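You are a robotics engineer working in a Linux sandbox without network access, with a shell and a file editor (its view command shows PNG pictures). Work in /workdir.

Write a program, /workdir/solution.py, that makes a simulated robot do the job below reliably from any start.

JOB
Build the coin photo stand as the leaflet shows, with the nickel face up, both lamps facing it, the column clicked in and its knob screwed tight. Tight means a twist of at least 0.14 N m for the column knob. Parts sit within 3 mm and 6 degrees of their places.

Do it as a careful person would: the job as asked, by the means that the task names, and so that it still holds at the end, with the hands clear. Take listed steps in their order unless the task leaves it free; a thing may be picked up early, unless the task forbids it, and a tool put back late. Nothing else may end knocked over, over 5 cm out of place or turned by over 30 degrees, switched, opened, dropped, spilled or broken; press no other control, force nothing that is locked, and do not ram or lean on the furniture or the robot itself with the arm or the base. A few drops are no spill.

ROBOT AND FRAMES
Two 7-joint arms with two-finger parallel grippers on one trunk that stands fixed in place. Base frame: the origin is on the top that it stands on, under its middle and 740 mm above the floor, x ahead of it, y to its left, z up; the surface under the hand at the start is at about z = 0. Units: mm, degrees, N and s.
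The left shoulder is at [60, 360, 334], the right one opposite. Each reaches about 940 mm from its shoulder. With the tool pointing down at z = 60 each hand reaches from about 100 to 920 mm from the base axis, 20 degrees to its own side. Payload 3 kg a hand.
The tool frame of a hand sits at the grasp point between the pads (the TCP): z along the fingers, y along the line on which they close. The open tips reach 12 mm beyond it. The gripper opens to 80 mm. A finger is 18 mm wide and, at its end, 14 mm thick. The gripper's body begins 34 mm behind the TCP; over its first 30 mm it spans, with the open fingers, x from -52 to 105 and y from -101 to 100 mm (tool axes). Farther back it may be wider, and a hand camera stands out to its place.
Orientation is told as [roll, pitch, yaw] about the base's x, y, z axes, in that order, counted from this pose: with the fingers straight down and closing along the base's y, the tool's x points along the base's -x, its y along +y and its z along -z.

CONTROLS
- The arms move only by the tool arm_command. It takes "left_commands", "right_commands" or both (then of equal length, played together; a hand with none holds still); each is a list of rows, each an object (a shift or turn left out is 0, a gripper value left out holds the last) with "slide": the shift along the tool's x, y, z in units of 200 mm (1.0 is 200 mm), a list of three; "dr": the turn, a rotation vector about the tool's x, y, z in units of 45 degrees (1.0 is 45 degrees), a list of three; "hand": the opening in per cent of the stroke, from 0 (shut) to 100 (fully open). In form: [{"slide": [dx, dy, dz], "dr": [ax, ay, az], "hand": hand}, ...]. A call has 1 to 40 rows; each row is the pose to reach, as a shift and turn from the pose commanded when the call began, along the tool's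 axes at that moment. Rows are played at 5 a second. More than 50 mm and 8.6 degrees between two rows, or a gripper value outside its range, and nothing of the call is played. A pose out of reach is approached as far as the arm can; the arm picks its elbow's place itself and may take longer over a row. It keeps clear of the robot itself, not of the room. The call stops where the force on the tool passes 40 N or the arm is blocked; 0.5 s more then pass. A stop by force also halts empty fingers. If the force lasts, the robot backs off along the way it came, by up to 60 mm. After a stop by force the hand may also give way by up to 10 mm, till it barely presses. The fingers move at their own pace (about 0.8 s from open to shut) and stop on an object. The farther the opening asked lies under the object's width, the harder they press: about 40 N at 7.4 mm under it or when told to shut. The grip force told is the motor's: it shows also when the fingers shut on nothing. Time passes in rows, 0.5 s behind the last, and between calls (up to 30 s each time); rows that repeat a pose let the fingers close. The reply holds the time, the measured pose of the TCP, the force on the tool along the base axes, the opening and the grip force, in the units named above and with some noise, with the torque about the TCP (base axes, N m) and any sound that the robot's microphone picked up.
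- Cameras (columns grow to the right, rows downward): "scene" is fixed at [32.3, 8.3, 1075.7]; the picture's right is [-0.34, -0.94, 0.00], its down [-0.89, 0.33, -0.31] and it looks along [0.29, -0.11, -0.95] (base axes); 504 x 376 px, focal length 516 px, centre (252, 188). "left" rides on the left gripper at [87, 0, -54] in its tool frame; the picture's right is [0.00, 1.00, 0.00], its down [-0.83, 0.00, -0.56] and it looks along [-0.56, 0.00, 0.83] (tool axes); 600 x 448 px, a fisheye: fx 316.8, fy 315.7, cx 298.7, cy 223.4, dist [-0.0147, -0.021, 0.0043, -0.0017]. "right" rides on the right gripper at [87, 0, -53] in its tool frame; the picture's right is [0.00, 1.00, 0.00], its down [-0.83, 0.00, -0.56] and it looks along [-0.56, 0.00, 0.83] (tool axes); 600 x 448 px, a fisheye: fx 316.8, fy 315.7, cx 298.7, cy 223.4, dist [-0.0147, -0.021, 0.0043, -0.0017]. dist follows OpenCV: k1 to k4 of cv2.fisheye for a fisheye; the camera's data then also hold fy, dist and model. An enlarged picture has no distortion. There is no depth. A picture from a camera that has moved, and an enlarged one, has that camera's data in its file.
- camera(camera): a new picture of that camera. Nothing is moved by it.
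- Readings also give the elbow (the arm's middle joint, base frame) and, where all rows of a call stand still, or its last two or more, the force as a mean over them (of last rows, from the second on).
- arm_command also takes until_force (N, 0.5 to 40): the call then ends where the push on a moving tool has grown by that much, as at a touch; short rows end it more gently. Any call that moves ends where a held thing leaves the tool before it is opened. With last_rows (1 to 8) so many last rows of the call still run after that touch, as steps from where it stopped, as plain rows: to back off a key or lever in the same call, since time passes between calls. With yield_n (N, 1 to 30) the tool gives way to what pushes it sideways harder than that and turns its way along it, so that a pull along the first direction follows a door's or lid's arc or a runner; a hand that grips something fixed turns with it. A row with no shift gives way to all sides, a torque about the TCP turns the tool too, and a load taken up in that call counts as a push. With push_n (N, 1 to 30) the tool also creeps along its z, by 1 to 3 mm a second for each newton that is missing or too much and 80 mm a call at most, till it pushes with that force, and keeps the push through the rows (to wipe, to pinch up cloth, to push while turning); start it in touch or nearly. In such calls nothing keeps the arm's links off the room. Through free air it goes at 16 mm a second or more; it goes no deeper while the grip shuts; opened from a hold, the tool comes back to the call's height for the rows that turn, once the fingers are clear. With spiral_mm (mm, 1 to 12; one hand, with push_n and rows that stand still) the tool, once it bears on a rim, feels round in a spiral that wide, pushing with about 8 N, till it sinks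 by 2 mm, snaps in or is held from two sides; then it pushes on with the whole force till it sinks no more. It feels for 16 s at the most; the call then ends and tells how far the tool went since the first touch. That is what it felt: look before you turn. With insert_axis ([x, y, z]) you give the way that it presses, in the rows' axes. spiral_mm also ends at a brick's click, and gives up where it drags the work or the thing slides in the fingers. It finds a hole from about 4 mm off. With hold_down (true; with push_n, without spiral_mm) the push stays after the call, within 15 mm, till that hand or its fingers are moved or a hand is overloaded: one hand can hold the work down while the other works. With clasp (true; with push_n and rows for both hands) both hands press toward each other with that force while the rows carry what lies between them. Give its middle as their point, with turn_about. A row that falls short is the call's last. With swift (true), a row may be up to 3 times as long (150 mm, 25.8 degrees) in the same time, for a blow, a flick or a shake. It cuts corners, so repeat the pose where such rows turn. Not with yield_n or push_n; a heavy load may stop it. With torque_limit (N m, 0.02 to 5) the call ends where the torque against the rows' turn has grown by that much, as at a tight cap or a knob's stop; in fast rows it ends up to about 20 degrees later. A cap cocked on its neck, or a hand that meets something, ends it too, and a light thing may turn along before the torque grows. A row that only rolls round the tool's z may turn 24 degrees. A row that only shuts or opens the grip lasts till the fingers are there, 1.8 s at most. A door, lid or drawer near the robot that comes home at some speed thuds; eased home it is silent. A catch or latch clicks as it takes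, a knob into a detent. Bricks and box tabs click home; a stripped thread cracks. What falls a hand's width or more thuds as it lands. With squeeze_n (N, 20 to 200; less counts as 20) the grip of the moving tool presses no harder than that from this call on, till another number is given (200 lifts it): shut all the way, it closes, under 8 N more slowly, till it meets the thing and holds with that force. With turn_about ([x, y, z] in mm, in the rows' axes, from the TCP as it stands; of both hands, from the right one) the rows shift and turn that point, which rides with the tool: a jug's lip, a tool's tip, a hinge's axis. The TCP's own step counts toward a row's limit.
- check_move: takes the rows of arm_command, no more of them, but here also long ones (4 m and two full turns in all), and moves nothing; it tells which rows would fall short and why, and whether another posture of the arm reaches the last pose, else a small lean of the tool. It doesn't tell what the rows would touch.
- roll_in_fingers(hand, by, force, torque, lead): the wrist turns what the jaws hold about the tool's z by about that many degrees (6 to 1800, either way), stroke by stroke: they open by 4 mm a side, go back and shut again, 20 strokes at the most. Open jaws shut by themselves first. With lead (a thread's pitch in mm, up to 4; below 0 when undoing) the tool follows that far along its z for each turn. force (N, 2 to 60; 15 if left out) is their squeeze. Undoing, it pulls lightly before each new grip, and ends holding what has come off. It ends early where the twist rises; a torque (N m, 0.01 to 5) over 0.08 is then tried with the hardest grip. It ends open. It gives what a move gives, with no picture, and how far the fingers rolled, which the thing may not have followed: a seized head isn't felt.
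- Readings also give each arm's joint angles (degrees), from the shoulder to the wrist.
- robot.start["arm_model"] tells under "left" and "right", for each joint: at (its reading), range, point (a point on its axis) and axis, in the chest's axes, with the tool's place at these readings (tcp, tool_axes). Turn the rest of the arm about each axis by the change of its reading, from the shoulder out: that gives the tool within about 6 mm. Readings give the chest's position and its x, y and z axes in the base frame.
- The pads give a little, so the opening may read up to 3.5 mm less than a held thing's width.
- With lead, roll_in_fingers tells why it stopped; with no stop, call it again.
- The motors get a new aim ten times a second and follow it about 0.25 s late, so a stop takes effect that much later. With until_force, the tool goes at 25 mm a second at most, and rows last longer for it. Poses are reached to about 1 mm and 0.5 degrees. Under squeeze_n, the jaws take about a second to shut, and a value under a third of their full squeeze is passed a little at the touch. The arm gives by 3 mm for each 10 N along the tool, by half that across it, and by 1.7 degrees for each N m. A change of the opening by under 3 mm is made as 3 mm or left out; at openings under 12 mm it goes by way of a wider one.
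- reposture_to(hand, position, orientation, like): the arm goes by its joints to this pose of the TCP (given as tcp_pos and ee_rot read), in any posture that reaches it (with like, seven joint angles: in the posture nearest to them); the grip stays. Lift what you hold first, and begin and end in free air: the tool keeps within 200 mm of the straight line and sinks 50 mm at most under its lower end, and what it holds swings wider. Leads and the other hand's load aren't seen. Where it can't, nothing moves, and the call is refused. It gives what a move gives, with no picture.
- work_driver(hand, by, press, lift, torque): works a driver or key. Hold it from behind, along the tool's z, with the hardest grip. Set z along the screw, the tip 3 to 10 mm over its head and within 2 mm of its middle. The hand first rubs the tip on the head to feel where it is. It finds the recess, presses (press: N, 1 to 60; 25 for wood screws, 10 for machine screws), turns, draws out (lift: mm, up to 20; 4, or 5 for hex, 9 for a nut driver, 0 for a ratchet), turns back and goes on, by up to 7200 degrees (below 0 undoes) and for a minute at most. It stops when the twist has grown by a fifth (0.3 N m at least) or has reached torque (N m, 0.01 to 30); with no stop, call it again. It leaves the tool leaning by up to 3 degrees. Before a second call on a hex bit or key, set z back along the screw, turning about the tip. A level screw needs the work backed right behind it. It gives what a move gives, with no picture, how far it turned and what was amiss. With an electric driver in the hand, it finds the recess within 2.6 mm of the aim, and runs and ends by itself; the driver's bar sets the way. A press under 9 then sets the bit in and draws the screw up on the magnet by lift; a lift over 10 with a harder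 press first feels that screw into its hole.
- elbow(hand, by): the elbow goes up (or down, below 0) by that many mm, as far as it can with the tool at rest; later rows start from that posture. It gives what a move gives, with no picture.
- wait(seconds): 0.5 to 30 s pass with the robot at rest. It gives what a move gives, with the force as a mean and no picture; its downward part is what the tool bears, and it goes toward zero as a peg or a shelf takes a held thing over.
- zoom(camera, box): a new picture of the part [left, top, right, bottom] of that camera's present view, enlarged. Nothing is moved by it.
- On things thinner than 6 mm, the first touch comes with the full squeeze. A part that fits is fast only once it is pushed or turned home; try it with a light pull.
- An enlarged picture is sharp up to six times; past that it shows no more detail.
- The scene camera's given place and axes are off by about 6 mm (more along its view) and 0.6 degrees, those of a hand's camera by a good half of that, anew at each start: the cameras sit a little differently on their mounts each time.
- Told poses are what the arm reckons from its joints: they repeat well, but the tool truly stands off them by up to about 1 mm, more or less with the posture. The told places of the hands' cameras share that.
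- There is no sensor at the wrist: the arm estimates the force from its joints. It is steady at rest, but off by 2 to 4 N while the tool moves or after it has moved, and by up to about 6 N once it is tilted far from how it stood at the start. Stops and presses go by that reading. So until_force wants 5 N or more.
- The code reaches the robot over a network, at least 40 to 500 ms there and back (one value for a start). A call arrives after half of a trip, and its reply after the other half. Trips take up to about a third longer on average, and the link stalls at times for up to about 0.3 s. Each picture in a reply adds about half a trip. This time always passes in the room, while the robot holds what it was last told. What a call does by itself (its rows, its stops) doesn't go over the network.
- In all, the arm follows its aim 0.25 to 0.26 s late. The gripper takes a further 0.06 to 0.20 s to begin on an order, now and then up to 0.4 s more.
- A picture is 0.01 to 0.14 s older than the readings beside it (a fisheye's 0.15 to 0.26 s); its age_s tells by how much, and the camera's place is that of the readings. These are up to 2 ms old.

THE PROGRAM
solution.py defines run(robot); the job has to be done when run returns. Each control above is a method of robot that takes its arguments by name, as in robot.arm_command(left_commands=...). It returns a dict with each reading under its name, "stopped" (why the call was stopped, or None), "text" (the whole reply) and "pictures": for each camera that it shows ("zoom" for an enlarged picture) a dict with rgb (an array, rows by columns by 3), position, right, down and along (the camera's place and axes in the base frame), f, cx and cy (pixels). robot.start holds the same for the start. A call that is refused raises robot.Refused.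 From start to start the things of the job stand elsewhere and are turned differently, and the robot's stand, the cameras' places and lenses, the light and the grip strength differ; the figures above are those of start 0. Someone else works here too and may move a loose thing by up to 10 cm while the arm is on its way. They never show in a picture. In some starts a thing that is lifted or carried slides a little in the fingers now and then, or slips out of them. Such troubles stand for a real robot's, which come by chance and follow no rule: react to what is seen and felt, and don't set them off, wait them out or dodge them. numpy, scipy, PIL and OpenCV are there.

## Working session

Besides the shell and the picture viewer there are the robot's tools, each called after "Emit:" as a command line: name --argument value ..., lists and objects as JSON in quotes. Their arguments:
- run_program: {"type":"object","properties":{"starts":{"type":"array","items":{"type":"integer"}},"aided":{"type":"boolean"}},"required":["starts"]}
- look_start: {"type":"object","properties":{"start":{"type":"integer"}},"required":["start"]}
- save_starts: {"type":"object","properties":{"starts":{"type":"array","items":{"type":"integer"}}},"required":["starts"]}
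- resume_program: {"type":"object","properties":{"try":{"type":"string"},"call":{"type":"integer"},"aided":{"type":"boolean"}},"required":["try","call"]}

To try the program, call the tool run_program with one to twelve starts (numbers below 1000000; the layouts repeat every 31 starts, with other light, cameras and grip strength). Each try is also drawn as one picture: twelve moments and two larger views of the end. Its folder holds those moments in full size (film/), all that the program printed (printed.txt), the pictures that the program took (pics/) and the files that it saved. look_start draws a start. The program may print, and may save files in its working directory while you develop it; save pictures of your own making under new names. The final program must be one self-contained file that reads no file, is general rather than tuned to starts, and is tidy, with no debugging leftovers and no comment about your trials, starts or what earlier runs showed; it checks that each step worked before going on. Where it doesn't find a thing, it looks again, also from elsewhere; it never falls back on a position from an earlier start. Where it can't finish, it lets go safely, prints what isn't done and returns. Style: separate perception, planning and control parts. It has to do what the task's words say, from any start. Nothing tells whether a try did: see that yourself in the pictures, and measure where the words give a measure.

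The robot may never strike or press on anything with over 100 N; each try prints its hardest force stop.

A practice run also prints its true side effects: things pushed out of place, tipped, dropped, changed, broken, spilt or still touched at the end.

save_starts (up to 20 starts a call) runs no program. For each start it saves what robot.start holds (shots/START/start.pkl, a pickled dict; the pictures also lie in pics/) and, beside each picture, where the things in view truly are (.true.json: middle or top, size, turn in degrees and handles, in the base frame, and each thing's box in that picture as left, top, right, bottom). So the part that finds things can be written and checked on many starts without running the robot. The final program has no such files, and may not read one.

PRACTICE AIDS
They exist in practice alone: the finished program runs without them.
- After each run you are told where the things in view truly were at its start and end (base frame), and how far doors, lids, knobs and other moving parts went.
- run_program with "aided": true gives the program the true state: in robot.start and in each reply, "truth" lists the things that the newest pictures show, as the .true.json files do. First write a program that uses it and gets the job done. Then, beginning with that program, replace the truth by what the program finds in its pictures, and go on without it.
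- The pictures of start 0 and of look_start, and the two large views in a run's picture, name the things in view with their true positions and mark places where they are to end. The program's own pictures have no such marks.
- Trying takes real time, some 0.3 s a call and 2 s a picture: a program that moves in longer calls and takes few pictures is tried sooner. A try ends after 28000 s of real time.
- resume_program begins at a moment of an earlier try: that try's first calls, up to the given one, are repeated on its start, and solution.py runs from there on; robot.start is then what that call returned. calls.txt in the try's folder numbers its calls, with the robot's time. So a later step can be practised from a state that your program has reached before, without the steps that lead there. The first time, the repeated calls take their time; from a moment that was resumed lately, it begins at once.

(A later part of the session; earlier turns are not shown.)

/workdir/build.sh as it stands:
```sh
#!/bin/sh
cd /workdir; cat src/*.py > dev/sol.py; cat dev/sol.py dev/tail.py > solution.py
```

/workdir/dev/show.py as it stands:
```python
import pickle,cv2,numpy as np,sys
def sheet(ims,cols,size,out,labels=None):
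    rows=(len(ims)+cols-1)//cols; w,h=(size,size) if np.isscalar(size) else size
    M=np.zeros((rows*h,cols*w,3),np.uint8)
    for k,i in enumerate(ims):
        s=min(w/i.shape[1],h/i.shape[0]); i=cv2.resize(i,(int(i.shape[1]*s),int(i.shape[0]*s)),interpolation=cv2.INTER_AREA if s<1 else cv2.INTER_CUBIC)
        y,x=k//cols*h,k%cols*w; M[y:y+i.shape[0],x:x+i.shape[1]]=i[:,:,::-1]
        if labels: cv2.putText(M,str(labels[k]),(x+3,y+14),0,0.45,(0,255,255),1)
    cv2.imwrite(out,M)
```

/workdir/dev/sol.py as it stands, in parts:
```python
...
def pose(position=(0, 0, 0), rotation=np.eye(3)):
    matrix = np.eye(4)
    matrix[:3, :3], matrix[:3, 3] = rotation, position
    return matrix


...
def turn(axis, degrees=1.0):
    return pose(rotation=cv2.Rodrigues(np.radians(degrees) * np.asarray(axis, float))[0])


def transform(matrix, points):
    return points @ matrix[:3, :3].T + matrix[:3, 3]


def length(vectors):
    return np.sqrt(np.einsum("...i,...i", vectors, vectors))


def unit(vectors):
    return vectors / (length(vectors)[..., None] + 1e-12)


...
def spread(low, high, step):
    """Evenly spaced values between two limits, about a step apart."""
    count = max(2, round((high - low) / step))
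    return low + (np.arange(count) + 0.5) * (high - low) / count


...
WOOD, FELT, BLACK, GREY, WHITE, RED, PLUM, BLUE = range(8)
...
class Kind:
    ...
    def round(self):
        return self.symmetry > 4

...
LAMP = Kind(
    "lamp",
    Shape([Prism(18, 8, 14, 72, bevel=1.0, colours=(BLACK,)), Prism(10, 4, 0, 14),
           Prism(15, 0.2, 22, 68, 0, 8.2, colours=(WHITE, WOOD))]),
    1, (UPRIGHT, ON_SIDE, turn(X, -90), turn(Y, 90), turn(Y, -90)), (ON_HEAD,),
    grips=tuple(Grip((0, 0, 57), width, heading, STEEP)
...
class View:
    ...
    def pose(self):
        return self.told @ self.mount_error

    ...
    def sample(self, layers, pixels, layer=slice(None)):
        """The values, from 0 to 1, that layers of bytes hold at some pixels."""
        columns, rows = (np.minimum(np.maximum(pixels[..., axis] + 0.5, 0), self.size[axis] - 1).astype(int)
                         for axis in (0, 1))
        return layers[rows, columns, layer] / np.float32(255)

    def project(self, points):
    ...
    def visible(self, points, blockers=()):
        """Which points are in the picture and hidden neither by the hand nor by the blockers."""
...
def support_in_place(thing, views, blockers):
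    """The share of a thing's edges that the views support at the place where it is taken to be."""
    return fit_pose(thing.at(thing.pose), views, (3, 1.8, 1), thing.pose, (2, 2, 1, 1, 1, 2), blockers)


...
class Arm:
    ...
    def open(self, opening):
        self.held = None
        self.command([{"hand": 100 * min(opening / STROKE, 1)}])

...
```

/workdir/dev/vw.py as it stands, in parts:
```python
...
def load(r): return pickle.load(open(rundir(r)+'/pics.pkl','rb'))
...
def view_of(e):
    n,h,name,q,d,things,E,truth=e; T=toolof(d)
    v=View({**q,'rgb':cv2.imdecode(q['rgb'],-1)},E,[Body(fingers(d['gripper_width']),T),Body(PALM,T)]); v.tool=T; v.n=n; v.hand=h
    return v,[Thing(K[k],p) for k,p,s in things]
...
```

```bash
cd /workdir && cat dev/t25.py dev/ev.sh dev/aft.sh dev/sb.sh dev/edit.py
```

```text
# replay the in-hand measurements; print those that differ
from vw import *
import re
for r in sys.argv[1:]:
    P=load(r); lines=open(rundir(r)+'/log.txt').read().split('\n')
    idx={e[0]:i for i,e in enumerate(P)}; cnt=0
    for i,l in enumerate(lines):
        if '# held' in l:
            n=int(lines[i-1].split()[0]); es=[P[idx[n]]]+[P[idx[m]] for m in (n+1,n+2) if m in idx]
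            vs=[view_of(e) for e in es]; th=vs[0][1]; T=vs[0][0].tool
            part=min([t for t in th if t.kind.seats],key=lambda t:t.distance(T[:3,3]+4*T[:3,2])+100*(length(t.centre-T[:3,3])>70))
            before=inverse(T)@part.pose
            s=measure_held(part,T,[v for v,_ in vs],[t.bulk for t in th if t is not part]); cnt+=1
            old=np.array([float(x) for x in re.findall(r'-?\d+\.?\d*',l)]); new=pose_to_twist(inverse(T)@part.pose@inverse(before))
            if np.abs(old[1:]-new).max()>1.5 or s<0.55:
                eye=unit(transform(inverse(part.pose),vs[0][0].pose[:3,3])-part.shape.centre)
                print(r,n,part.kind.name,'eye',np.round(eye,1),np.round(old,1),'->',round(s,2),np.round(new,1),flush=True)
    print(r,cnt)
#!/bin/bash
# ev.sh RUN [from] : the events of a run
W=${W:-230} /workdir/dev/lg.sh $1 | grep -E "#|push_n|roll|STOP|REFUSED|heard|Error|File|queeze" | uniq | sed -e 's/head pan, tilt: [^]]*]//' -e 's/ M \[[^]]*\]//' | awk -v p="${2:-==}" '$0~p{f=1} f'
#!/bin/bash
# aft.sh RUN FROM-PATTERN : compact log
awk -v p="$2" '$0~p{f=1} f' /workdir/runs/$1/log.txt | grep -vE "^[0-9]+ camera|# base|# guide|# miss" | sed -E -e 's/ q \[[^]]*\]//' -e 's/ +/ /g' -e 's/\[ /[/g' -e 's/stops so far: ([0-9]+), the hardest at ([0-9]+) N/S\1:\2/' -e 's/stopped in row ([0-9]+) \([a-z]+ hand\): the force on the tool passed its limit at ([0-9]+) N.*/FORCE r\1 \2N/' -e 's/commands=/n/' -e 's/ dq[0-9]+//' | cut -c1-${W:-210}
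#!/bin/bash
# sb.sh RUNPREFIX : setbacks, sounds, plans that are not straight to the seat
for d in /workdir/runs/$1*; do echo "--- $(basename $d)"; grep -E "SETBACK|REFUSED|heard|FAILED|turned over|real time|HANDOVER|# plan.*\]$|held thing|== .* [1-9][0-9]*$" $d/log.txt | sed -E -e 's/ M \[[^]]*\]//' -e 's/ +/ /g' -e 's/^([0-9]+ t[0-9]+ [a-z_]+ [lr]).*(heard.*)/\1 \2/' -e 's/^([0-9]+ t[0-9]+ [a-z_]+ [lr]).*(the held thing left).*/\1 \2/' -e 's/REFUSED.*/REFUSED/' | cut -c1-${W:-130}; done
def sub(path, pairs):
    path = '/workdir/src/' + path if '/' not in path else path
    s = open(path).read()
    for a, b in pairs:
        assert s.count(a) == 1, (path, s.count(a), a)
        s = s.replace(a, b)
    open(path, 'w').write(s)
```

```bash
cd /workdir && ls runs | tr '\n' ' '; cat dev/common.py | head -60
```

```text
002_start1 003_start15 004_start15 005_start15 006_start15 006_start3 007_start15 007_start3 008_start0 008_start1 008_start10 008_start12 008_start13 008_start2 008_start3 008_start4 008_start5 008_start6 008_start8 008_start9 009_start10 010_start8 011_start8 012_start8 013_start8 014_start8 015_start8 016_start1 016_start2 016_start3 016_start8 017_start10 017_start11 017_start12 017_start5 017_start7 017_start9 018_start8 019_start8 020_start0 020_start1 020_start11 020_start13 020_start14 020_start15 020_start2 020_start3 020_start4 020_start5 020_start6 020_start9 021_start11 021_start14 021_start4 021_start5 021_start6 021_start9 022_start0 023_start0 023_start11 023_start14 023_start4 023_start5 023_start6 024_start1 024_start14 024_start2 024_start4 024_start5 024_start6 025_start11 025_start6 025_start8 026_start0 026_start13 026_start15 026_start3 026_start6 026_start9 027_start6 028_start6 029_start35 029_start38 029_start39 029_start41 029_start42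 029_start43 030_start41 031_start41 032_start41 033_start34 033_start37 033_start40 033_start41 033_start66 033_start73 import sys,pickle,json,glob,time,os
sys.path.insert(0,'/workdir/dev')
from sol import *
import sol
from show import sheet
np.set_printoptions(suppress=True,precision=2,linewidth=200)
NAMES={'photo stand base':BASE,'coin stage':STAGE,'nickel capsule':CAPSULE,'diffuser tube':TUBE,'plug-in lamp':LAMP,'height spacer':SPACER,'camera arm':ARM,'macro camera':CAMERA,'square column':COLUMN,'column knob':KNOB,'photo stand leaflet':LEAFLET,'stage parts board':STAGE_BOARD,'camera parts board':CAMERA_BOARD}
def truth_of(s):
    out={}
    for f in glob.glob(f'/workdir/shots/{s}/pics/*.true.json'):
        t=json.load(open(f)); t=t if isinstance(t,list) else t['things']
        for e in t:
            if e['name'] in NAMES: out[(e['name'],tuple(e['centre']))]=e
    return list(out.values())
def draw(view,bodies,blockers=(),col=(0,255,255),im=None,k=1):
    im=cv2.resize(view.rgb,None,fx=k,fy=k,interpolation=cv2.INTER_CUBIC) if im is None else im
    for b in bodies:
        P,_=view.edge_points(b,[o for o in blockers if o is not b])
        for u,v in view.project(transform(b.pose,P)): cv2.circle(im,(int(((u+.5)*k-.5)*16),int(((v+.5)*k-.5)*16)),12,col,-1,cv2.LINE_AA,4)
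    return im
def survey(s):
    D=pickle.load(open(f'/workdir/runs/008_start{s}/data.pkl','rb')); E={h:np.eye(4) for h in('left','right')}; V=[]
    for h,n,p,T,q in D:
        if n=='wide': v=View(p,E[h],[Body(fingers(80),T),Body(PALM,T)]); v.hand=h; V.append(v)
    return V,E
STARTS=(0,1,2,3,4,5,6,8,9,10,12,13)
```

```bash
cd /workdir && export OMP_NUM_THREADS=1 && ./build.sh && cat > dev/t29.py <<'EOF'
# per view: brightness of each visible lamp face against the lamp's narrow faces/top and against the wood
from vw import *
rows=[]
face = np.array([(x, 8.6, z) for x in spread(-12, 12, 6) for z in spread(30, 64, 6)])
for r in sys.argv[1:]:
    for e in load(r):
        if e[2]!='camera': continue
        lamps=[(k,p,s) for k,p,s in e[5] if k=='lamp']
        if not lamps: continue
        v=None
        for k,p,s in lamps:
            if v is None:
                v,th=view_of(e)
            lamp=[t for t in th if t.kind is LAMP and np.allclose(t.pose,p)][0]
            if length(lamp.centre-v.pose[:3,3])>450: continue
            bl=[o.bulk for o in th if o is not lamp]
            for side,place in ((1,lamp.pose),(-1,lamp.pose@turn(Z,180))):
                pts=transform(place,face); seen=v.visible(pts,bl); facing=unit(v.pose[:3,3]-pts.mean(0))@place[:3,1]
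                if facing>0.15 and seen.mean()>0.3:
                    if support_in_place(lamp,[v],bl)<0.5: continue
                    px=v.project(pts[seen]); rgb=np.median(v.sample(v.rgb,px),0)*255
                    col=v.sample(v.colours,px).mean(0)
                    logs=np.log(v.rgb[::4,::4].astype(np.float32)+8); R,G,B=np.moveaxis(logs,2,0)
                    w=(abs(R-G-.3)<.19)&(abs(G-B-.55)<.25)&(G>4)
                    wood=np.median(logs.mean(2)[w]) if w.any() else np.nan
                    rows.append((r,e[0],side,bool(s),facing,seen.mean(),np.log(rgb+8).mean()-wood,1-2*col[[BLACK,FELT,PLUM]].sum(),np.log(rgb+8).mean(),place[2,1]))
pickle.dump(rows,open('/workdir/dev/t29.pkl','wb')); print(len(rows))
EOF
cd dev && time python3 t29.py 033_start34 033_start37 033_start40 033_start41 033_start66 033_start73 029_start35 029_start38 029_start39 029_start42 029_start43 026_start0 026_start13 026_start15 026_start3 026_start6 026_start9 024_start1 024_start14 024_start2 024_start4 024_start5
```

```text
Traceback (most recent call last):
  File "/workdir/dev/t29.py", line 6, in <module>
    for e in load(r):
             ~~~~^^^
  File "/workdir/dev/vw.py", line 4, in load
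    def load(r): return pickle.load(open(rundir(r)+'/pics.pkl','rb'))
                                    ~~~~^^^^^^^^^^^^^^^^^^^^^^^^^^^^
FileNotFoundError: [Errno 2] No such file or directory: '/workdir/runs/024_start1/pics.pkl'

real	1m7.706s
user	1m2.740s
sys	0m5.383s
```

```bash
cd /workdir && export OMP_NUM_THREADS=1 && cd dev && L=$(ls ../runs/*/pics.pkl | cut -d/ -f3 | grep -E "^0(2[3-9]|33)"); echo $L; time python3 t29.py $L && python3 - <<'EOF'
import pickle,numpy as np
rows=pickle.load(open('t29.pkl','rb'))
import matplotlib; 
EOF
```

```text
025_start11 025_start6 025_start8 026_start0 026_start13 026_start15 026_start3 026_start6 026_start9 029_start35 029_start38 029_start39 029_start41 029_start42 029_start43 033_start34 033_start37 033_start40 033_start41 033_start66 033_start73
1115
real	1m17.227s
user	1m11.979s
sys	0m5.603s
Traceback (most recent call last):
  File "<stdin>", line 3, in <module>
ModuleNotFoundError: No module named 'matplotlib'
```

```bash
cd /workdir/dev && python3 - <<'EOF'
import pickle,numpy as np
rows=pickle.load(open('t29.pkl','rb'))
np.set_printoptions(precision=2,suppress=True,linewidth=200)
for side in (1,-1):
    a=np.array([(r[4],r[5],r[6],r[7],r[9]) for r in rows if r[2]==side])
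    print('side',side,len(a))
    bins=np.arange(-2.2,1.21,.2)
    print(np.round(bins,1)); print(np.histogram(a[:,2],bins)[0])
    print('old',np.histogram(a[:,3],np.linspace(-1,1,11))[0])
print('panel but dark')
for r in rows:
    if r[2]==1 and r[6]<-0.4: print(r[:4],np.array(r[4:]))
print('back but bright')
for r in rows:
    if r[2]==-1 and (r[6]>-0.55 or r[7]>-0.1): print(r[:4],np.array(r[4:]))
EOF
```

```text
side 1 751
[-2.2 -2.  -1.8 -1.6 -1.4 -1.2 -1.  -0.8 -0.6 -0.4 -0.2  0.   0.2  0.4  0.6  0.8  1.   1.2]
[  0   0   0   2  12   4   4  30 204 253 124  69  25  19   4   1   0]
old [ 18   1   6  20  60  81 119 103  87 256]
side -1 364
[-2.2 -2.  -1.8 -1.6 -1.4 -1.2 -1.  -0.8 -0.6 -0.4 -0.2  0.   0.2  0.4  0.6  0.8  1.   1.2]
[  0   8  24 103 116  46  26  15  18   5   0   2   0   1   0   0   0]
old [235  58  27   7   5   6   5   7   2  12]
panel but dark
('025_start11', 76, 1, False) [ 0.74  1.   -1.19 -0.95  3.69 -0.  ]
('025_start11', 88, 1, False) [ 0.18  1.   -0.77  0.76  3.97 -0.  ]
('025_start11', 203, 1, False) [ 0.26  1.   -0.86  0.4   3.94 -0.  ]
('025_start11', 215, 1, False) [ 0.5   1.   -1.16 -0.78  3.56 -0.  ]
('026_start0', 407, 1, False) [ 0.78  1.   -0.5   0.96  4.7   0.01]
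('026_start0', 412, 1, False) [ 0.76  1.   -0.43  0.96  4.74 -0.  ]
('026_start0', 423, 1, True) [ 0.55  1.   -0.63  0.76  4.62 -0.  ]
('026_start0', 777, 1, True) [ 0.33  0.33 -0.59  0.14  4.24 -0.  ]
('026_start13', 43, 1, False) [ 0.51  0.42 -0.95 -0.94  3.92 -0.01]
('026_start13', 377, 1, True) [ 0.6   1.   -0.41  0.81  4.5   0.  ]
('026_start13', 382, 1, True) [ 0.63  1.   -0.44  0.75  4.48 -0.  ]
('026_start13', 472, 1, True) [ 0.39  0.83 -0.48  0.8   4.22 -0.  ]
('026_start13', 472, 1, True) [ 0.4   0.5  -0.42  0.6   4.28  0.  ]
('026_start13', 479, 1, True) [ 0.29  1.   -0.53  0.53  4.25 -0.  ]
('026_start13', 479, 1, True) [ 0.29  1.   -0.62 -0.11  4.17  0.  ]
('026_start13', 541, 1, True) [ 0.23  1.   -0.42  0.51  4.3  -0.  ]
('026_start13', 541, 1, True) [ 0.23  1.   -0.47 -0.26  4.25  0.  ]
('026_start13', 546, 1, True) [ 0.25  1.   -0.42  0.68  4.37 -0.  ]
('026_start13', 546, 1, True) [ 0.25  1.   -0.53 -0.31  4.26  0.  ]
('026_start13', 556, 1, True) [ 0.25  1.   -0.46  0.54  4.37 -0.  ]
('026_start13', 556, 1, True) [ 0.24  1.   -0.54 -0.24  4.28  0.  ]
('026_start13', 560, 1, True) [ 0.33  1.   -0.44 -0.47  4.21  0.  ]
('026_start13', 571, 1, True) [ 0.8   0.75 -0.42  0.62  4.19 -0.  ]
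('026_start15', 294, 1, False) [ 0.78  1.   -0.45  0.97  4.57  0.  ]
('026_start15', 299, 1, False) [ 0.77  1.   -0.47  0.95  4.61  0.  ]
('026_start15', 310, 1, True) [ 0.56  1.   -0.64  0.77  4.48 -0.  ]
('026_start15', 453, 1, True) [ 0.62  1.   -0.42  0.36  4.72 -0.  ]
('026_start15', 595, 1, True) [ 0.24  1.   -0.44  0.46  4.28  0.  ]
('026_start15', 605, 1, True) [ 0.23  1.   -0.46  0.43  4.3   0.  ]
('026_start3', 249, 1, False) [ 0.76  1.   -0.43  0.95  4.51 -0.  ]
('026_start3', 254, 1, False) [ 0.74  1.   -0.47  0.92  4.52 -0.  ]
('026_start3', 265, 1, True) [ 0.53  1.   -0.77  0.2   4.24  0.  ]
('026_start3', 311, 1, True) [ 0.35  0.67 -0.48 -0.42  4.54 -0.  ]
('026_start3', 345, 1, True) [ 0.62  1.   -0.42  0.28  4.32 -0.  ]
('026_start3', 442, 1, True) [ 0.4   0.33 -0.46  0.94  4.2  -0.  ]
('026_start3', 447, 1, True) [ 0.42  0.5  -0.43  0.97  4.2   0.  ]
('026_start3', 447, 1, True) [ 0.41  0.5  -0.48  0.92  4.15 -0.  ]
('026_start3', 454, 1, True) [ 0.3   1.   -0.57  0.59  4.07  0.  ]
('026_start3', 454, 1, True) [ 0.31  1.   -0.66  0.4   3.98 -0.  ]
('026_start3', 528, 1, True) [ 0.3   1.   -0.54  0.56  4.13  0.  ]
('026_start3', 528, 1, True) [ 0.3   1.   -0.55  0.19  4.12 -0.  ]
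('026_start3', 533, 1, True) [ 0.33  1.   -0.52  0.53  4.19 -0.  ]
('026_start3', 533, 1, True) [ 0.32  1.   -0.55  0.21  4.16  0.  ]
('026_start3', 592, 1, True) [ 0.21  1.   -0.46  0.23  4.28  0.  ]
('026_start3', 597, 1, True) [ 0.82  0.54 -0.85  0.05  3.86  0.  ]
('026_start3', 603, 1, True) [ 0.74  0.38 -0.43  0.37  4.37 -0.  ]
('026_start6', 370, 1, True) [ 0.66  1.   -0.42  0.74  4.26 -0.  ]
('026_start6', 375, 1, True) [ 0.69  1.   -0.49  0.75  4.04 -0.  ]
('026_start6', 470, 1, True) [ 0.29  1.   -0.52 -0.01  4.15  0.  ]
('026_start6', 470, 1, True) [ 0.31  1.   -0.5   0.69  4.18 -0.  ]
('026_start6', 551, 1, True) [ 0.27  1.   -0.48 -0.23  4.15  0.  ]
('026_start6', 551, 1, True) [ 0.31  1.   -0.47  0.71  4.16 -0.  ]
('026_start6', 556, 1, True) [ 0.31  1.   -0.49 -0.36  4.23 -0.  ]
('026_start6', 556, 1, True) [ 0.33  1.   -0.49  0.73  4.22  0.  ]
('026_start6', 596, 1, True) [ 0.21  1.   -0.43  0.55  4.28  0.  ]
('026_start6', 596, 1, True) [ 0.22  1.   -0.53  0.28  4.18 -0.  ]
('026_start6', 601, 1, True) [ 0.22  1.   -0.42  0.63  4.33  0.  ]
('026_start6', 601, 1, True) [ 0.23  1.   -0.51  0.33  4.24 -0.  ]
('026_start6', 611, 1, True) [ 0.22  1.   -0.51  0.49  4.27  0.  ]
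('026_start6', 611, 1, True) [ 0.23  1.   -0.55  0.2   4.23 -0.  ]
('026_start6', 625, 1, True) [ 0.36  1.   -0.52  0.63  4.2  -0.  ]
('026_start9', 313, 1, False) [ 0.6   1.   -0.43  0.68  4.51  0.  ]
('026_start9', 323, 1, False) [ 0.55  1.   -0.52  0.77  4.34  0.  ]
('026_start9', 328, 1, False) [ 0.62  1.   -0.51  0.81  4.42 -0.  ]
('026_start9', 354, 1, True) [ 0.52  1.   -0.54  0.87  4.12 -0.  ]
('026_start9', 473, 1, True) [ 0.68  1.   -0.42  0.7   4.28  0.  ]
('026_start9', 641, 1, True) [ 0.24  1.   -0.41  0.27  4.47 -0.  ]
('026_start9', 641, 1, True) [ 0.25  1.   -0.4   0.18  4.48  0.  ]
('026_start9', 661, 1, True) [ 0.31  1.   -0.41  0.74  4.45 -0.  ]
('026_start9', 661, 1, True) [ 0.29  1.   -0.51  0.07  4.35  0.  ]
('026_start9', 666, 1, True) [ 0.34  1.   -0.42  0.59  4.46  0.  ]
('026_start9', 666, 1, True) [ 0.31  1.   -0.52  0.15  4.37 -0.  ]
('026_start9', 696, 1, True) [ 0.25  1.   -0.45 -0.07  4.39  0.  ]
('026_start9', 701, 1, True) [ 0.26  1.   -0.4   0.12  4.47  0.  ]
('026_start9', 711, 1, True) [ 0.24  1.   -0.43  0.24  4.41 -0.  ]
('026_start9', 711, 1, True) [ 0.26  1.   -0.43 -0.11  4.41  0.  ]
('026_start9', 726, 1, True) [ 0.78  0.83 -0.48  0.35  4.34 -0.  ]
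('029_start35', 192, 1, False) [ 0.61  1.   -0.47  0.95  4.39  0.  ]
('029_start35', 318, 1, False) [ 0.45  1.   -0.61  0.55  3.97  1.  ]
('029_start35', 430, 1, False) [ 0.28  1.   -0.53  0.95  4.17  0.  ]
('029_start35', 633, 1, True) [ 0.25  1.   -0.43 -0.05  4.26 -0.  ]
('029_start35', 664, 1, True) [ 0.29  1.   -0.41 -0.25  4.3  -0.  ]
('029_start35', 669, 1, True) [ 0.32  1.   -0.43 -0.16  4.3   0.  ]
('029_start35', 710, 1, True) [ 0.26  1.   -0.41  0.04  4.3   0.  ]
('029_start35', 720, 1, True) [ 0.26  1.   -0.42 -0.06  4.26 -0.  ]
('029_start35', 726, 1, True) [ 0.66  0.62 -0.44  0.04  4.2   0.  ]
('029_start38', 350, 1, True) [ 0.59  1.   -0.62  0.35  4.26  0.  ]
('029_start38', 355, 1, True) [ 0.62  1.   -0.61  0.46  4.27  0.  ]
('029_start38', 386, 1, True) [ 0.49  1.   -0.63  0.33  4.17  0.  ]
('029_start38', 391, 1, True) [ 0.53  1.   -0.57  0.41  4.26 -0.  ]
('029_start38', 402, 1, True) [ 0.61  1.   -0.69  0.13  4.12 -0.  ]
('029_start38', 432, 1, True) [ 0.24  0.75 -0.45  0.64  4.39  0.  ]
('029_start38', 443, 1, True) [ 0.25  1.   -0.47 -0.07  4.26 -0.  ]
('029_start38', 464, 1, True) [ 0.24  1.   -0.41 -0.16  4.35 -0.  ]
('029_start38', 469, 1, True) [ 0.25  1.   -0.42 -0.09  4.36  0.  ]
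('029_start38', 499, 1, True) [ 0.24  1.   -0.49  0.22  4.16 -0.  ]
('029_start38', 499, 1, True) [ 0.22  1.   -0.52 -0.31  4.13  0.  ]
('029_start38', 504, 1, True) [ 0.27  1.   -0.52  0.05  4.26  0.  ]
('029_start38', 504, 1, True) [ 0.23  1.   -0.45  0.09  4.32 -0.  ]
('029_start38', 514, 1, True) [ 0.27  1.   -0.52 -0.18  4.19  0.  ]
('029_start38', 514, 1, True) [ 0.23  1.   -0.43 -0.15  4.29 -0.  ]
('029_start39', 426, 1, True) [ 0.32  1.   -0.41  0.37  4.45 -0.  ]
('029_start39', 434, 1, True) [ 0.36  1.   -0.42  0.33  4.41 -0.  ]
('029_start39', 478, 1, True) [ 0.25  1.   -0.43  0.38  4.3   0.  ]
('029_start41', 210, 1, False) [ 0.24  1.   -0.53  0.94  4.41  0.  ]
('029_start41', 427, 1, True) [ 0.31  1.   -0.45 -0.05  4.41  0.  ]
('029_start41', 552, 1, True) [ 0.31  0.5  -0.48  0.34  4.36  0.  ]
('029_start41', 557, 1, True) [ 0.32  0.5  -0.63  0.26  4.29 -0.  ]
('029_start41', 565, 1, True) [ 0.15  1.   -0.44  0.37  4.64  0.  ]
('029_start41', 572, 1, True) [ 0.33  0.96 -0.63  0.3   4.31 -0.  ]
('029_start41', 679, 1, True) [ 0.8   0.33 -0.81 -0.29  3.88 -0.  ]
('029_start41', 692, 1, True) [ 0.68  0.38 -0.5   0.05  4.41 -0.  ]
('029_start41', 770, 1, True) [ 0.96  0.58 -0.75 -0.44  4.24  0.  ]
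('029_start42', 554, 1, False) [ 0.53  1.   -1.37 -0.98  3.34  0.03]
('029_start42', 586, 1, False) [ 0.51  1.   -0.41  0.96  4.56  0.  ]
('029_start42', 732, 1, True) [ 0.32  1.   -0.44  0.22  4.38 -0.  ]
('029_start42', 784, 1, True) [ 0.32  1.   -0.41  0.18  4.41 -0.  ]
('029_start42', 789, 1, True) [ 0.34  1.   -0.43  0.28  4.46 -0.  ]
('029_start42', 820, 1, True) [ 0.27  1.   -0.44  0.21  4.41 -0.  ]
('029_start42', 825, 1, True) [ 0.3   1.   -0.41  0.18  4.43 -0.  ]
('029_start43', 327, 1, True) [ 0.58  1.   -0.45  0.39  4.41  0.  ]
('029_start43', 332, 1, True) [ 0.61  1.   -0.43  0.47  4.47 -0.  ]
('029_start43', 413, 1, True) [ 0.48  1.   -0.47  0.27  4.45 -0.  ]
('029_start43', 418, 1, True) [ 0.52  1.   -0.48  0.36  4.49 -0.  ]
('029_start43', 429, 1, True) [ 0.61  1.   -0.54 -0.03  4.33 -0.  ]
('029_start43', 458, 1, True) [ 0.35  1.   -0.57  0.07  4.31 -0.  ]
('029_start43', 463, 1, True) [ 0.38  1.   -0.58 -0.06  4.3  -0.  ]
('029_start43', 474, 1, True) [ 0.34  1.   -0.7  -0.24  4.22 -0.  ]
('029_start43', 474, 1, True) [ 0.32  1.   -0.4  -0.44  4.52  0.  ]
('029_start43', 529, 1, True) [ 0.31  1.   -0.57 -0.07  4.26 -0.  ]
('029_start43', 534, 1, True) [ 0.33  1.   -0.56 -0.07  4.25  0.  ]
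('029_start43', 534, 1, True) [ 0.31  1.   -0.42 -0.45  4.39 -0.  ]
('029_start43', 563, 1, True) [ 0.22  1.   -0.56  0.3   4.24  0.  ]
('029_start43', 568, 1, True) [ 0.24  1.   -0.56  0.45  4.33  0.  ]
('029_start43', 568, 1, True) [ 0.26  1.   -0.41 -0.34  4.47 -0.  ]
('029_start43', 578, 1, True) [ 0.24  1.   -0.6   0.28  4.23  0.  ]
('029_start43', 578, 1, True) [ 0.26  1.   -0.44 -0.45  4.39 -0.  ]
('033_start34', 260, 1, False) [ 0.45  1.   -0.52  0.95  4.57  0.04]
('033_start34', 270, 1, False) [ 0.8   1.   -0.43  0.96  4.57  0.  ]
('033_start34', 275, 1, False) [ 0.79  1.   -0.48  0.92  4.58 -0.  ]
('033_start34', 286, 1, True) [ 0.56  1.   -0.74  0.27  4.34 -0.  ]
('033_start34', 291, 1, False) [ 0.57  1.   -0.47  0.95  4.48  0.04]
('033_start34', 390, 1, True) [ 0.62  1.   -0.44  0.19  4.32  0.  ]
('033_start34', 489, 1, True) [ 0.31  1.   -0.55  0.73  4.21  0.  ]
('033_start34', 489, 1, True) [ 0.28  1.   -0.65  0.55  4.11 -0.  ]
('033_start34', 563, 1, True) [ 0.32  1.   -0.57  0.62  4.16  0.  ]
('033_start34', 563, 1, True) [ 0.25  1.   -0.6   0.34  4.12 -0.  ]
('033_start34', 568, 1, True) [ 0.35  1.   -0.53  0.66  4.21 -0.  ]
('033_start34', 568, 1, True) [ 0.29  1.   -0.56  0.14  4.18  0.  ]
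('033_start34', 632, 1, True) [ 0.27  1.   -0.53 -0.06  4.32  0.  ]
('033_start34', 637, 1, True) [ 0.29  1.   -0.53  0.33  4.26 -0.  ]
('033_start34', 650, 1, True) [ 0.29  1.   -0.6   0.16  4.15 -0.  ]
('033_start34', 654, 1, True) [ 0.5   1.   -0.55 -0.15  4.27 -0.  ]
('033_start34', 659, 1, True) [ 0.83  0.46 -0.77  0.03  4.1  -0.  ]
('033_start34', 665, 1, True) [ 0.74  0.38 -0.53  0.14  4.36  0.  ]
('033_start34', 675, 1, True) [ 0.45  0.58 -0.62  0.44  4.22  0.  ]
('033_start34', 684, 1, True) [ 0.3   1.   -0.43  0.62  4.3   0.  ]
('033_start34', 694, 1, True) [ 0.26  1.   -0.47  0.63  4.28  0.  ]
('033_start34', 699, 1, True) [ 0.28  1.   -0.43  0.77  4.3  -0.  ]
('033_start34', 713, 1, True) [ 0.28  1.   -0.51  0.58  4.26 -0.  ]
('033_start34', 722, 1, True) [ 0.38  0.83 -0.59  0.83  4.23 -0.  ]
('033_start37', 372, 1, True) [ 0.55  1.   -0.62  0.85  4.01 -0.  ]
('033_start37', 392, 1, True) [ 0.66  1.   -0.47  0.84  4.1  -0.  ]
('033_start37', 397, 1, True) [ 0.7   1.   -0.46  0.86  4.1  -0.  ]
('033_start37', 522, 1, True) [ 0.3   1.   -0.43  0.79  4.17 -0.  ]
('033_start37', 522, 1, True) [ 0.31  1.   -0.54 -0.17  4.06  0.  ]
('033_start37', 599, 1, True) [ 0.3   1.   -0.44 -0.19  4.21  0.  ]
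('033_start37', 604, 1, True) [ 0.32  1.   -0.43  0.79  4.25 -0.  ]
('033_start37', 604, 1, True) [ 0.33  1.   -0.47 -0.27  4.21  0.  ]
('033_start37', 644, 1, True) [ 0.21  1.   -0.41  0.37  4.38 -0.  ]
('033_start37', 649, 1, True) [ 0.23  1.   -0.5   0.34  4.33 -0.  ]
('033_start37', 649, 1, True) [ 0.24  1.   -0.43  0.52  4.4   0.  ]
('033_start37', 660, 1, True) [ 0.22  1.   -0.5   0.35  4.27 -0.  ]
('033_start37', 660, 1, True) [ 0.24  1.   -0.56  0.28  4.21  0.  ]
('033_start37', 669, 1, True) [ 0.36  1.   -0.5   0.65  4.25 -0.  ]
('033_start37', 687, 1, True) [ 0.17  1.   -0.42 -0.39  4.13  0.  ]
('033_start37', 692, 1, True) [ 0.28  1.   -0.64 -0.13  3.93  0.  ]
('033_start37', 702, 1, True) [ 0.24  1.   -0.55 -0.01  3.98  0.  ]
('033_start37', 707, 1, True) [ 0.26  1.   -0.51 -0.09  4.04  0.  ]
('033_start37', 720, 1, True) [ 0.25  1.   -0.46  0.7   4.12 -0.  ]
('033_start37', 720, 1, True) [ 0.27  1.   -0.7  -0.2   3.89  0.  ]
('033_start40', 333, 1, False) [ 0.59  1.   -0.52  0.68  4.52  0.  ]
('033_start40', 356, 1, True) [ 0.93  0.33 -1.27 -0.99  3.55 -0.  ]
('033_start40', 367, 1, True) [ 0.88  0.83 -1.37 -0.99  3.44  0.  ]
('033_start40', 378, 1, True) [ 0.67  0.62 -1.32 -0.99  3.4   0.  ]
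('033_start40', 389, 1, True) [ 0.31  1.   -1.38 -0.98  3.55  0.  ]
('033_start40', 389, 1, True) [ 0.31  1.   -0.42  0.38  4.5  -0.  ]
('033_start40', 394, 1, True) [ 0.34  1.   -1.44 -0.99  3.49  0.  ]
('033_start40', 394, 1, True) [ 0.33  1.   -0.49  0.38  4.44 -0.  ]
('033_start40', 462, 1, True) [ 0.19  1.   -1.2  -0.98  3.78  0.  ]
('033_start40', 467, 1, True) [ 0.2   1.   -1.19 -0.99  3.7   0.  ]
('033_start40', 478, 1, True) [ 0.23  1.   -1.14 -0.95  3.74 -0.  ]
('033_start40', 514, 1, True) [ 0.24  1.   -1.29 -0.99  3.52 -0.  ]
('033_start40', 534, 1, True) [ 0.29  1.   -1.33 -0.99  3.61 -0.  ]
('033_start40', 534, 1, True) [ 0.29  1.   -0.5   0.23  4.44  0.  ]
('033_start40', 539, 1, True) [ 0.32  1.   -1.36 -0.99  3.55 -0.  ]
('033_start40', 539, 1, True) [ 0.32  1.   -0.52  0.21  4.39  0.  ]
('033_start40', 570, 1, True) [ 0.24  1.   -1.2  -0.99  3.78  0.  ]
('033_start40', 570, 1, True) [ 0.23  1.   -0.46  0.    4.52 -0.  ]
('033_start40', 575, 1, True) [ 0.25  1.   -1.24 -0.99  3.71 -0.  ]
('033_start40', 575, 1, True) [ 0.25  1.   -0.43 -0.02  4.52  0.  ]
('033_start40', 586, 1, True) [ 0.25  1.   -1.26 -0.99  3.7   0.  ]
('033_start40', 586, 1, True) [ 0.25  1.   -0.52 -0.14  4.44 -0.  ]
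('033_start40', 600, 1, True) [ 0.37  1.   -1.41 -0.99  3.59  0.  ]
('033_start40', 721, 1, True) [ 0.32  1.   -0.44 -0.2   4.54  0.  ]
('033_start41', 210, 1, False) [ 0.28  1.   -0.53  0.94  4.38  0.  ]
('033_start41', 449, 1, True) [ 0.32  1.   -0.48  0.25  4.35 -0.  ]
('033_start41', 524, 1, True) [ 0.3   1.   -0.47 -0.06  4.26 -0.  ]
('033_start41', 529, 1, True) [ 0.32  1.   -0.5   0.02  4.17  0.  ]
('033_start41', 568, 1, True) [ 0.31  0.5  -0.52  0.13  4.36  0.  ]
('033_start41', 573, 1, True) [ 0.32  0.46 -0.61  0.14  4.33  0.  ]
('033_start41', 582, 1, True) [ 0.35  0.71 -0.64 -0.02  4.32  0.  ]
('033_start41', 593, 1, True) [ 0.35  0.75 -0.67  0.03  4.3   0.  ]
('033_start41', 602, 1, True) [ 0.35  0.75 -0.66  0.26  4.28  0.  ]
('033_start41', 611, 1, True) [ 0.35  0.75 -0.63  0.05  4.38  0.  ]
('033_start41', 625, 1, True) [ 0.32  1.   -0.69  0.03  4.3   0.  ]
('033_start41', 649, 1, True) [ 0.26  1.   -0.52  0.22  4.17  0.  ]
('033_start41', 661, 1, True) [ 0.29  1.   -0.55 -0.22  4.2   0.  ]
('033_start41', 671, 1, True) [ 0.24  1.   -0.51  0.08  4.26  0.  ]
('033_start41', 676, 1, True) [ 0.26  1.   -0.53 -0.27  4.22 -0.  ]
('033_start41', 687, 1, True) [ 0.25  1.   -0.54 -0.17  4.31 -0.  ]
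('033_start66', 223, 1, False) [ 0.55  0.71 -0.44  0.97  4.39  0.  ]
('033_start66', 524, 1, True) [ 0.24  1.   -0.44  0.14  4.23 -0.  ]
('033_start66', 732, 1, True) [ 0.26  1.   -0.44 -0.03  4.23 -0.  ]
('033_start66', 737, 1, True) [ 0.28  1.   -0.46 -0.03  4.24  0.  ]
('033_start66', 748, 1, True) [ 0.28  1.   -0.45 -0.09  4.29  0.  ]
('033_start66', 775, 1, True) [ 0.38  0.5  -0.57  0.82  4.3   0.  ]
('033_start66', 784, 1, True) [ 0.27  1.   -0.46  0.36  4.32  0.  ]
('033_start66', 794, 1, True) [ 0.23  1.   -0.43  0.46  4.29  0.  ]
('033_start66', 799, 1, True) [ 0.25  1.   -0.46  0.51  4.27 -0.  ]
('033_start66', 814, 1, True) [ 0.26  1.   -0.54  0.25  4.21 -0.  ]
('033_start73', 416, 1, True) [ 0.54  1.   -0.45  0.65  4.26 -0.  ]
('033_start73', 527, 1, True) [ 0.29  1.   -0.49  0.23  4.34  0.  ]
('033_start73', 590, 1, True) [ 0.29  1.   -0.49  0.18  4.35  0.  ]
('033_start73', 595, 1, True) [ 0.31  1.   -0.52  0.07  4.3  -0.  ]
('033_start73', 603, 1, True) [ 0.34  1.   -0.55  0.05  4.28 -0.  ]
('033_start73', 631, 1, True) [ 0.24  1.   -0.52  0.06  4.27 -0.  ]
('033_start73', 636, 1, True) [ 0.26  1.   -0.44  0.36  4.31 -0.  ]
('033_start73', 649, 1, True) [ 0.26  1.   -0.5   0.06  4.24 -0.  ]
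('033_start73', 664, 1, True) [ 0.42  1.   -0.52 -0.14  4.25 -0.  ]
('033_start73', 684, 1, True) [ 0.27  1.   -0.52  0.24  4.28 -0.  ]
('033_start73', 694, 1, True) [ 0.23  1.   -0.55  0.17  4.23 -0.  ]
('033_start73', 699, 1, True) [ 0.24  1.   -0.44  0.51  4.42 -0.  ]
('033_start73', 708, 1, True) [ 0.25  1.   -0.51  0.27  4.3  -0.  ]
('033_start73', 717, 1, True) [ 0.26  1.   -0.49  0.26  4.35 -0.  ]
('033_start73', 726, 1, True) [ 0.25  1.   -0.56  0.16  4.26 -0.  ]
('033_start73', 737, 1, True) [ 0.26  1.   -0.52  0.22  4.32 -0.  ]
('033_start73', 746, 1, True) [ 0.25  1.   -0.49  0.14  4.35 -0.  ]
('033_start73', 755, 1, True) [ 0.26  1.   -0.59  0.2   4.28 -0.  ]
('033_start73', 764, 1, True) [ 0.26  1.   -0.52  0.25  4.33 -0.  ]
('033_start73', 769, 1, True) [ 0.23  1.   -0.48  0.48  4.29 -0.  ]
('033_start73', 774, 1, True) [ 0.25  1.   -0.49  0.42  4.34 -0.  ]
('033_start73', 785, 1, True) [ 0.23  1.   -0.56  0.23  4.26  0.  ]
('033_start73', 927, 1, True) [ 0.16  1.   -0.4   0.48  4.43  0.  ]
('033_start73', 940, 1, True) [ 0.15  1.   -0.45  0.09  4.33 -0.  ]
('033_start73', 955, 1, True) [ 0.43  1.   -0.51 -0.19  4.23 -0.  ]
back but bright
('025_start11', 391, -1, False) [ 0.96  1.   -0.27  0.98  4.43  0.  ]
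('025_start11', 402, -1, False) [ 0.84  1.   -0.36  0.96  4.49  0.  ]
('026_start0', 118, -1, False) [ 0.18  0.92 -0.84  0.56  4.34 -0.  ]
('026_start0', 310, -1, False) [ 0.32  1.   -1.    0.16  3.83 -0.  ]
('026_start13', 43, -1, False) [ 0.18  1.   -0.53  0.87  4.34 -0.01]
('026_start13', 52, -1, False) [0.19 1.   0.41 1.   5.17 0.01]
('026_start13', 71, -1, False) [ 0.17  1.   -0.41  0.95  4.25 -0.01]
('026_start13', 80, -1, False) [ 0.27  1.   -0.63  0.55  4.2   0.  ]
('026_start13', 249, -1, False) [ 0.17  1.   -0.53  0.87  4.37  0.  ]
('026_start13', 254, -1, False) [ 0.19  0.46 -0.53  0.89  4.14 -0.  ]
('026_start3', 76, -1, False) [ 0.19  1.   -0.82  0.71  4.12  0.  ]
('026_start3', 81, -1, False) [ 0.17  0.88 -0.7   0.53  4.05  0.  ]
('026_start9', 114, -1, False) [ 0.77  1.   -0.54 -0.74  4.33  1.  ]
('026_start9', 118, -1, False) [ 0.9   1.   -0.41 -0.46  4.45  1.  ]
('026_start9', 123, -1, False) [ 0.9   1.   -0.41 -0.45  4.5   1.  ]
('026_start9', 132, -1, False) [ 0.72  1.   -0.5  -0.56  4.34  1.  ]
('026_start9', 177, -1, False) [ 0.58  1.   -0.42  0.15  4.41  1.  ]
('026_start9', 289, -1, False) [ 0.18  1.   -0.6   0.43  4.21 -0.  ]
('026_start9', 301, -1, False) [ 0.3   1.   -0.77  0.15  3.99 -0.  ]
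('026_start9', 343, -1, False) [ 0.38  0.92 -0.5  -0.63  3.98  1.  ]
('026_start9', 402, -1, True) [ 0.26  0.5  -0.41 -0.52  4.28  0.  ]
('026_start9', 420, -1, False) [ 0.27  1.   -1.01  0.47  3.74 -0.  ]
('029_start41', 210, -1, False) [ 0.17  1.   -0.8   0.48  4.14 -0.  ]
('029_start42', 315, -1, False) [ 0.56  1.   -0.38  0.95  4.56  0.02]
('029_start42', 549, -1, False) [ 0.53  1.   -0.55 -0.04  4.25 -0.01]
('029_start43', 72, -1, False) [ 0.24  1.   -0.67  0.66  4.11 -0.02]
('029_start43', 192, -1, False) [ 0.25  1.   -1.01  0.33  3.84 -0.  ]
('029_start43', 253, -1, False) [ 0.23  1.   -0.87  0.26  4.05 -0.  ]
('029_start43', 258, -1, False) [ 0.24  1.   -0.88  0.21  3.98 -0.  ]
('029_start43', 269, -1, False) [ 0.23  1.   -0.91  0.27  3.95 -0.  ]
('033_start40', 122, -1, False) [ 0.89  1.   -0.49 -0.59  4.48  1.  ]
('033_start40', 176, -1, False) [ 0.7   1.   -0.46 -0.13  4.48  1.  ]
('033_start40', 225, -1, False) [ 0.32  0.62 -0.45  0.07  4.33  1.  ]
('033_start40', 277, -1, False) [ 0.19  1.   -0.73  0.21  4.18 -0.  ]
('033_start40', 289, -1, False) [ 0.49  1.   -1.22  0.05  3.57  0.  ]
('033_start40', 289, -1, False) [ 0.3   1.   -0.83  0.16  3.96 -0.  ]
('033_start40', 340, -1, True) [ 0.91  0.33 -0.34  0.83  4.62 -0.  ]
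('033_start40', 433, -1, True) [ 0.88  1.    0.07  0.98  4.94 -0.  ]
('033_start40', 595, -1, True) [ 0.56  1.    0.1   0.99  4.98 -0.  ]
('033_start41', 210, -1, False) [ 0.18  1.   -0.81  0.45  4.1  -0.  ]
('033_start66', 100, -1, False) [ 0.24  1.   -1.13 -0.05  3.85 -0.  ]
('033_start73', 350, -1, False) [ 0.56  1.   -0.35  0.96  4.53  0.02]
```

```bash
cd /workdir/dev && python3 - <<'EOF'
import pickle,numpy as np
rows=pickle.load(open('t29.pkl','rb'))
np.set_printoptions(precision=2,suppress=True,linewidth=200)
rows=[r for r in rows if not (r[0]=='033_start40' and r[1]>289 and r[1]<620)]
A=np.array([(r[2],r[4],r[5],r[6],r[7],r[9]) for r in rows])
for up in (0,1):
  for lo,hi in ((.15,.25),(.25,.35),(.35,.5),(.5,.7),(.7,1)):
    for side in (1,-1):
        a=A[(A[:,0]==side)&((A[:,5]>.5)==up)&(A[:,1]>lo)&(A[:,1]<=hi)]
        if len(a): print('up',up,lo,side,len(a),'bright',np.percentile(a[:,3],[0,5,50,95,100]),'old',np.percentile(a[:,4],[0,5,50,95,100]))
EOF
```

```text
up 0 0.15 1 143 bright [-0.77 -0.55 -0.34  0.04  0.29] old [-0.39 -0.24  0.33  0.95  1.  ]
up 0 0.15 -1 27 bright [-1.13 -1.06 -0.81 -0.45  0.41] old [-0.97 -0.96  0.27  0.93  1.  ]
up 0 0.25 1 210 bright [-0.86 -0.63 -0.4  -0.03  0.6 ] old [-0.47 -0.24  0.26  0.94  0.99]
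up 0 0.25 -1 24 bright [-1.67 -1.61 -1.1  -0.65 -0.41] old [-0.99 -0.98 -0.78  0.43  0.55]
up 0 0.35 1 51 bright [-1.16 -0.61 -0.32  0.1   0.24] old [-0.78 -0.17  0.76  0.99  0.99]
up 0 0.35 -1 44 bright [-1.7  -1.56 -1.29 -0.97 -0.76] old [-0.99 -0.98 -0.85 -0.43  0.05]
up 0 0.5 1 151 bright [-1.37 -0.62 -0.31  0.08  0.17] old [-0.98  0.04  0.75  0.99  1.  ]
up 0 0.5 -1 118 bright [-1.92 -1.74 -1.42 -1.2  -0.35] old [-0.99 -0.98 -0.9  -0.38  0.96]
up 0 0.7 1 121 bright [-1.19 -0.5  -0.15  0.14  0.32] old [-0.95  0.05  0.91  0.98  0.99]
up 0 0.7 -1 116 bright [-1.84 -1.67 -1.39 -1.03 -0.27] old [-0.99 -0.99 -0.93 -0.53  0.98]
up 1 0.15 1 1 bright [0.63 0.63 0.63 0.63 0.63] old [1. 1. 1. 1. 1.]
up 1 0.25 1 4 bright [-0.23 -0.16  0.32  0.47  0.49] old [0.84 0.86 0.98 1.   1.  ]
up 1 0.25 -1 1 bright [-0.45 -0.45 -0.45 -0.45 -0.45] old [0.07 0.07 0.07 0.07 0.07]
up 1 0.35 1 14 bright [-0.61 -0.21  0.49  0.71  0.91] old [0.55 0.8  0.99 1.   1.  ]
up 1 0.35 -1 5 bright [-1.1  -1.02 -0.61 -0.52 -0.5 ] old [-0.92 -0.9  -0.76 -0.66 -0.63]
up 1 0.5 1 9 bright [-0.34 -0.12  0.48  0.58  0.6 ] old [0.97 0.97 1.   1.   1.  ]
up 1 0.5 -1 3 bright [-0.56 -0.55 -0.46 -0.42 -0.42] old [-0.59 -0.54 -0.13  0.12  0.15]
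up 1 0.7 1 17 bright [-0.06 -0.01  0.34  0.54  0.57] old [0.85 0.94 0.99 1.   1.  ]
up 1 0.7 -1 16 bright [-1.25 -1.17 -0.79 -0.41 -0.41] old [-0.99 -0.99 -0.77 -0.46 -0.45]
```

```bash
cd /workdir && grep -nE "^[0-9]+ camera|# (==|seated|plan|SETBACK|inspect|held)" runs/033_start40/log.txt | awk '{l=$0; sub(/^[0-9]+:/,"",l); print l}' | awk '/^[0-9]+ camera/{n=$1; next} n>=255 && n<=440 {print n, $0}' | cut -c1-150; grep -n "def plan_look" -A32 src/g_plan.py
```

```text
260    # inspect 0.77 [0.44 0.68 0.22]
260    # plan [319.67 452.54   7.97] [-0.31  0.95 -0.  ] left 45.0 14.38 45.0 [550.17 320.1    0.  ]
267    # inspect 0.85 [0.16 0.74 0.05]
277    # held 0.84 [-0.83 -0.53  1.12 -0.38 -0.36  0.37]
277    # == lamp 1
289    # inspect 0.74 [ 1.29  0.75 -0.21]
289    # plan [551.63 320.95  35.79] [0. 0. 1.] left 0.01 0.73 0.05 seat
294    # inspect 0.84 [ 0.27 -0.43  0.17]
306    # held 0.78 [-1.22 -0.71  0.6  -0.34 -0.1  -0.  ]
311    # held 0.78 [-0.19  0.05 -0.27  0.09 -0.18  0.07]
322    # seated 0.74 [-0.   -0.17 -0.92 -0.08  0.22 -0.33]
322    # == lamp 0
333    # inspect 0.83 [-2.15  3.83 -1.82]
333    # plan [379.47 369.75  41.91] [-0.02 -0.    1.  ] right 1.03 2.66 0.03 seat
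340    # inspect 0.77 [-0.55 -1.3   1.49]
351    # held 0.81 [-0.23 -0.3   0.33 -0.47 -0.81  0.1 ]
356    # held 0.81 [ 0.08 -0.01 -0.21 -0.17  0.05 -0.07]
367    # seated 0.8 [-0.12 -0.07 -1.19 -0.36 -0.03  0.27]
367    # == column 0
371    # inspect 0.77 [ 0.5  -0.45  0.05]
371    # plan [ 405.14 -154.7    79.15] [ 0. -0.  1.] right 0.02 2.57 0.02 seat
378    # inspect 0.76 [1.31 0.2  0.24]
389    # held 0.83 [ 0.45 -0.29  0.14 -0.06 -0.14  0.07]
394    # held 0.77 [ 0.15  0.11  0.13 -0.02 -0.04  0.08]
394    # == spacer 0
415    # inspect 0.74 [1.38 0.26 0.41]
415    # plan [ 498.79 -232.2    15.68] [0.96 0.27 0.  ] left 15.0 23.96 75.0 [550. 320.   0.]
420    # inspect 0.76 [ 1.39  0.41 -0.2 ]
433    # held 0.85 [-0.86 -0.05  0.51  0.25 -0.12  0.23]
433    # == spacer 1
488:def plan_look(world, side, start, thing, earlier=()):
489-    """Tool poses and postures from which a hand's camera sees a thing well, the best first."""
490-    obstacles, blockers = world.obstacles(side), world.blockers(thing)
491-    points = thing.shape.lines[1][thin_out(len(thing.shape.lines[1]), 80)]
492-    points = transform(thing.pose, points[points[:, 2] > 2])
493-    options = []
494-    for heading, slant, distance in itertools.product(range(0, 360, 30), (12, 36), (140, 200, 290)):
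495-        tool = turn(Z, heading) @ DOWN @ turn(Y, 24 - slant)
496-        sight = tool[:3, :3] @ turn(Y, -24)[:3, 2]
497-        eye = thing.centre - (distance + thing.shape.radius) * sight
498-        tool[:3, 3] = eye - tool[:3, :3] @ CAMERA_MOUNT[:3, 3]
499-        hidden = np.any([body.hides(points, eye) for body in blockers], 0).mean()
500-        alike = sum(max(0, 1 - angle_between(sight, view.pose[:3, 2]) / 50) for view in earlier)
501-        edge_on = 1 - abs(sight @ thing.pose[:3, 1]) if thing.kind is LAMP else 0
502-        options.append((8 * hidden + 5 * alike + 5 * edge_on + distance / 70 - slant / 30, tool))
503-    found = []
504-    for cost, tool in sorted(options, key=lambda option: option[0]):
505-        if len(found) < 6 and spare_room(tool[None], 80, None, obstacles).min() > 16:
506-            posture, effort = best_posture(side, tool, [], obstacles, start)
507-            found += [] if posture is None else [(cost + effort, tool, posture)]
508-    return [option[1:] for option in sorted(found, key=lambda option: option[0])]
509-
510-
511-def spare_room(tools, opening, load, obstacles):
512-    """For each obstacle and tool pose, the room round the hand and its load, a body in the tool frame."""
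513-    points, rooms = hand_points(round(opening))
514-    if load is not None:
515-        carried = np.concatenate([solid.rims() for solid in load.shape.solids] + [load.shape.skin[0][::3]])
516-        points = np.concatenate([points, transform(load.pose, carried)])
517-        rooms = np.concatenate([rooms, np.zeros(len(carried))])
518-    placed = points @ tools[:, :3, :3].transpose(0, 2, 1) + tools[:, None, :3, 3]
519-    return gaps(placed, rooms, obstacles)
520-
```

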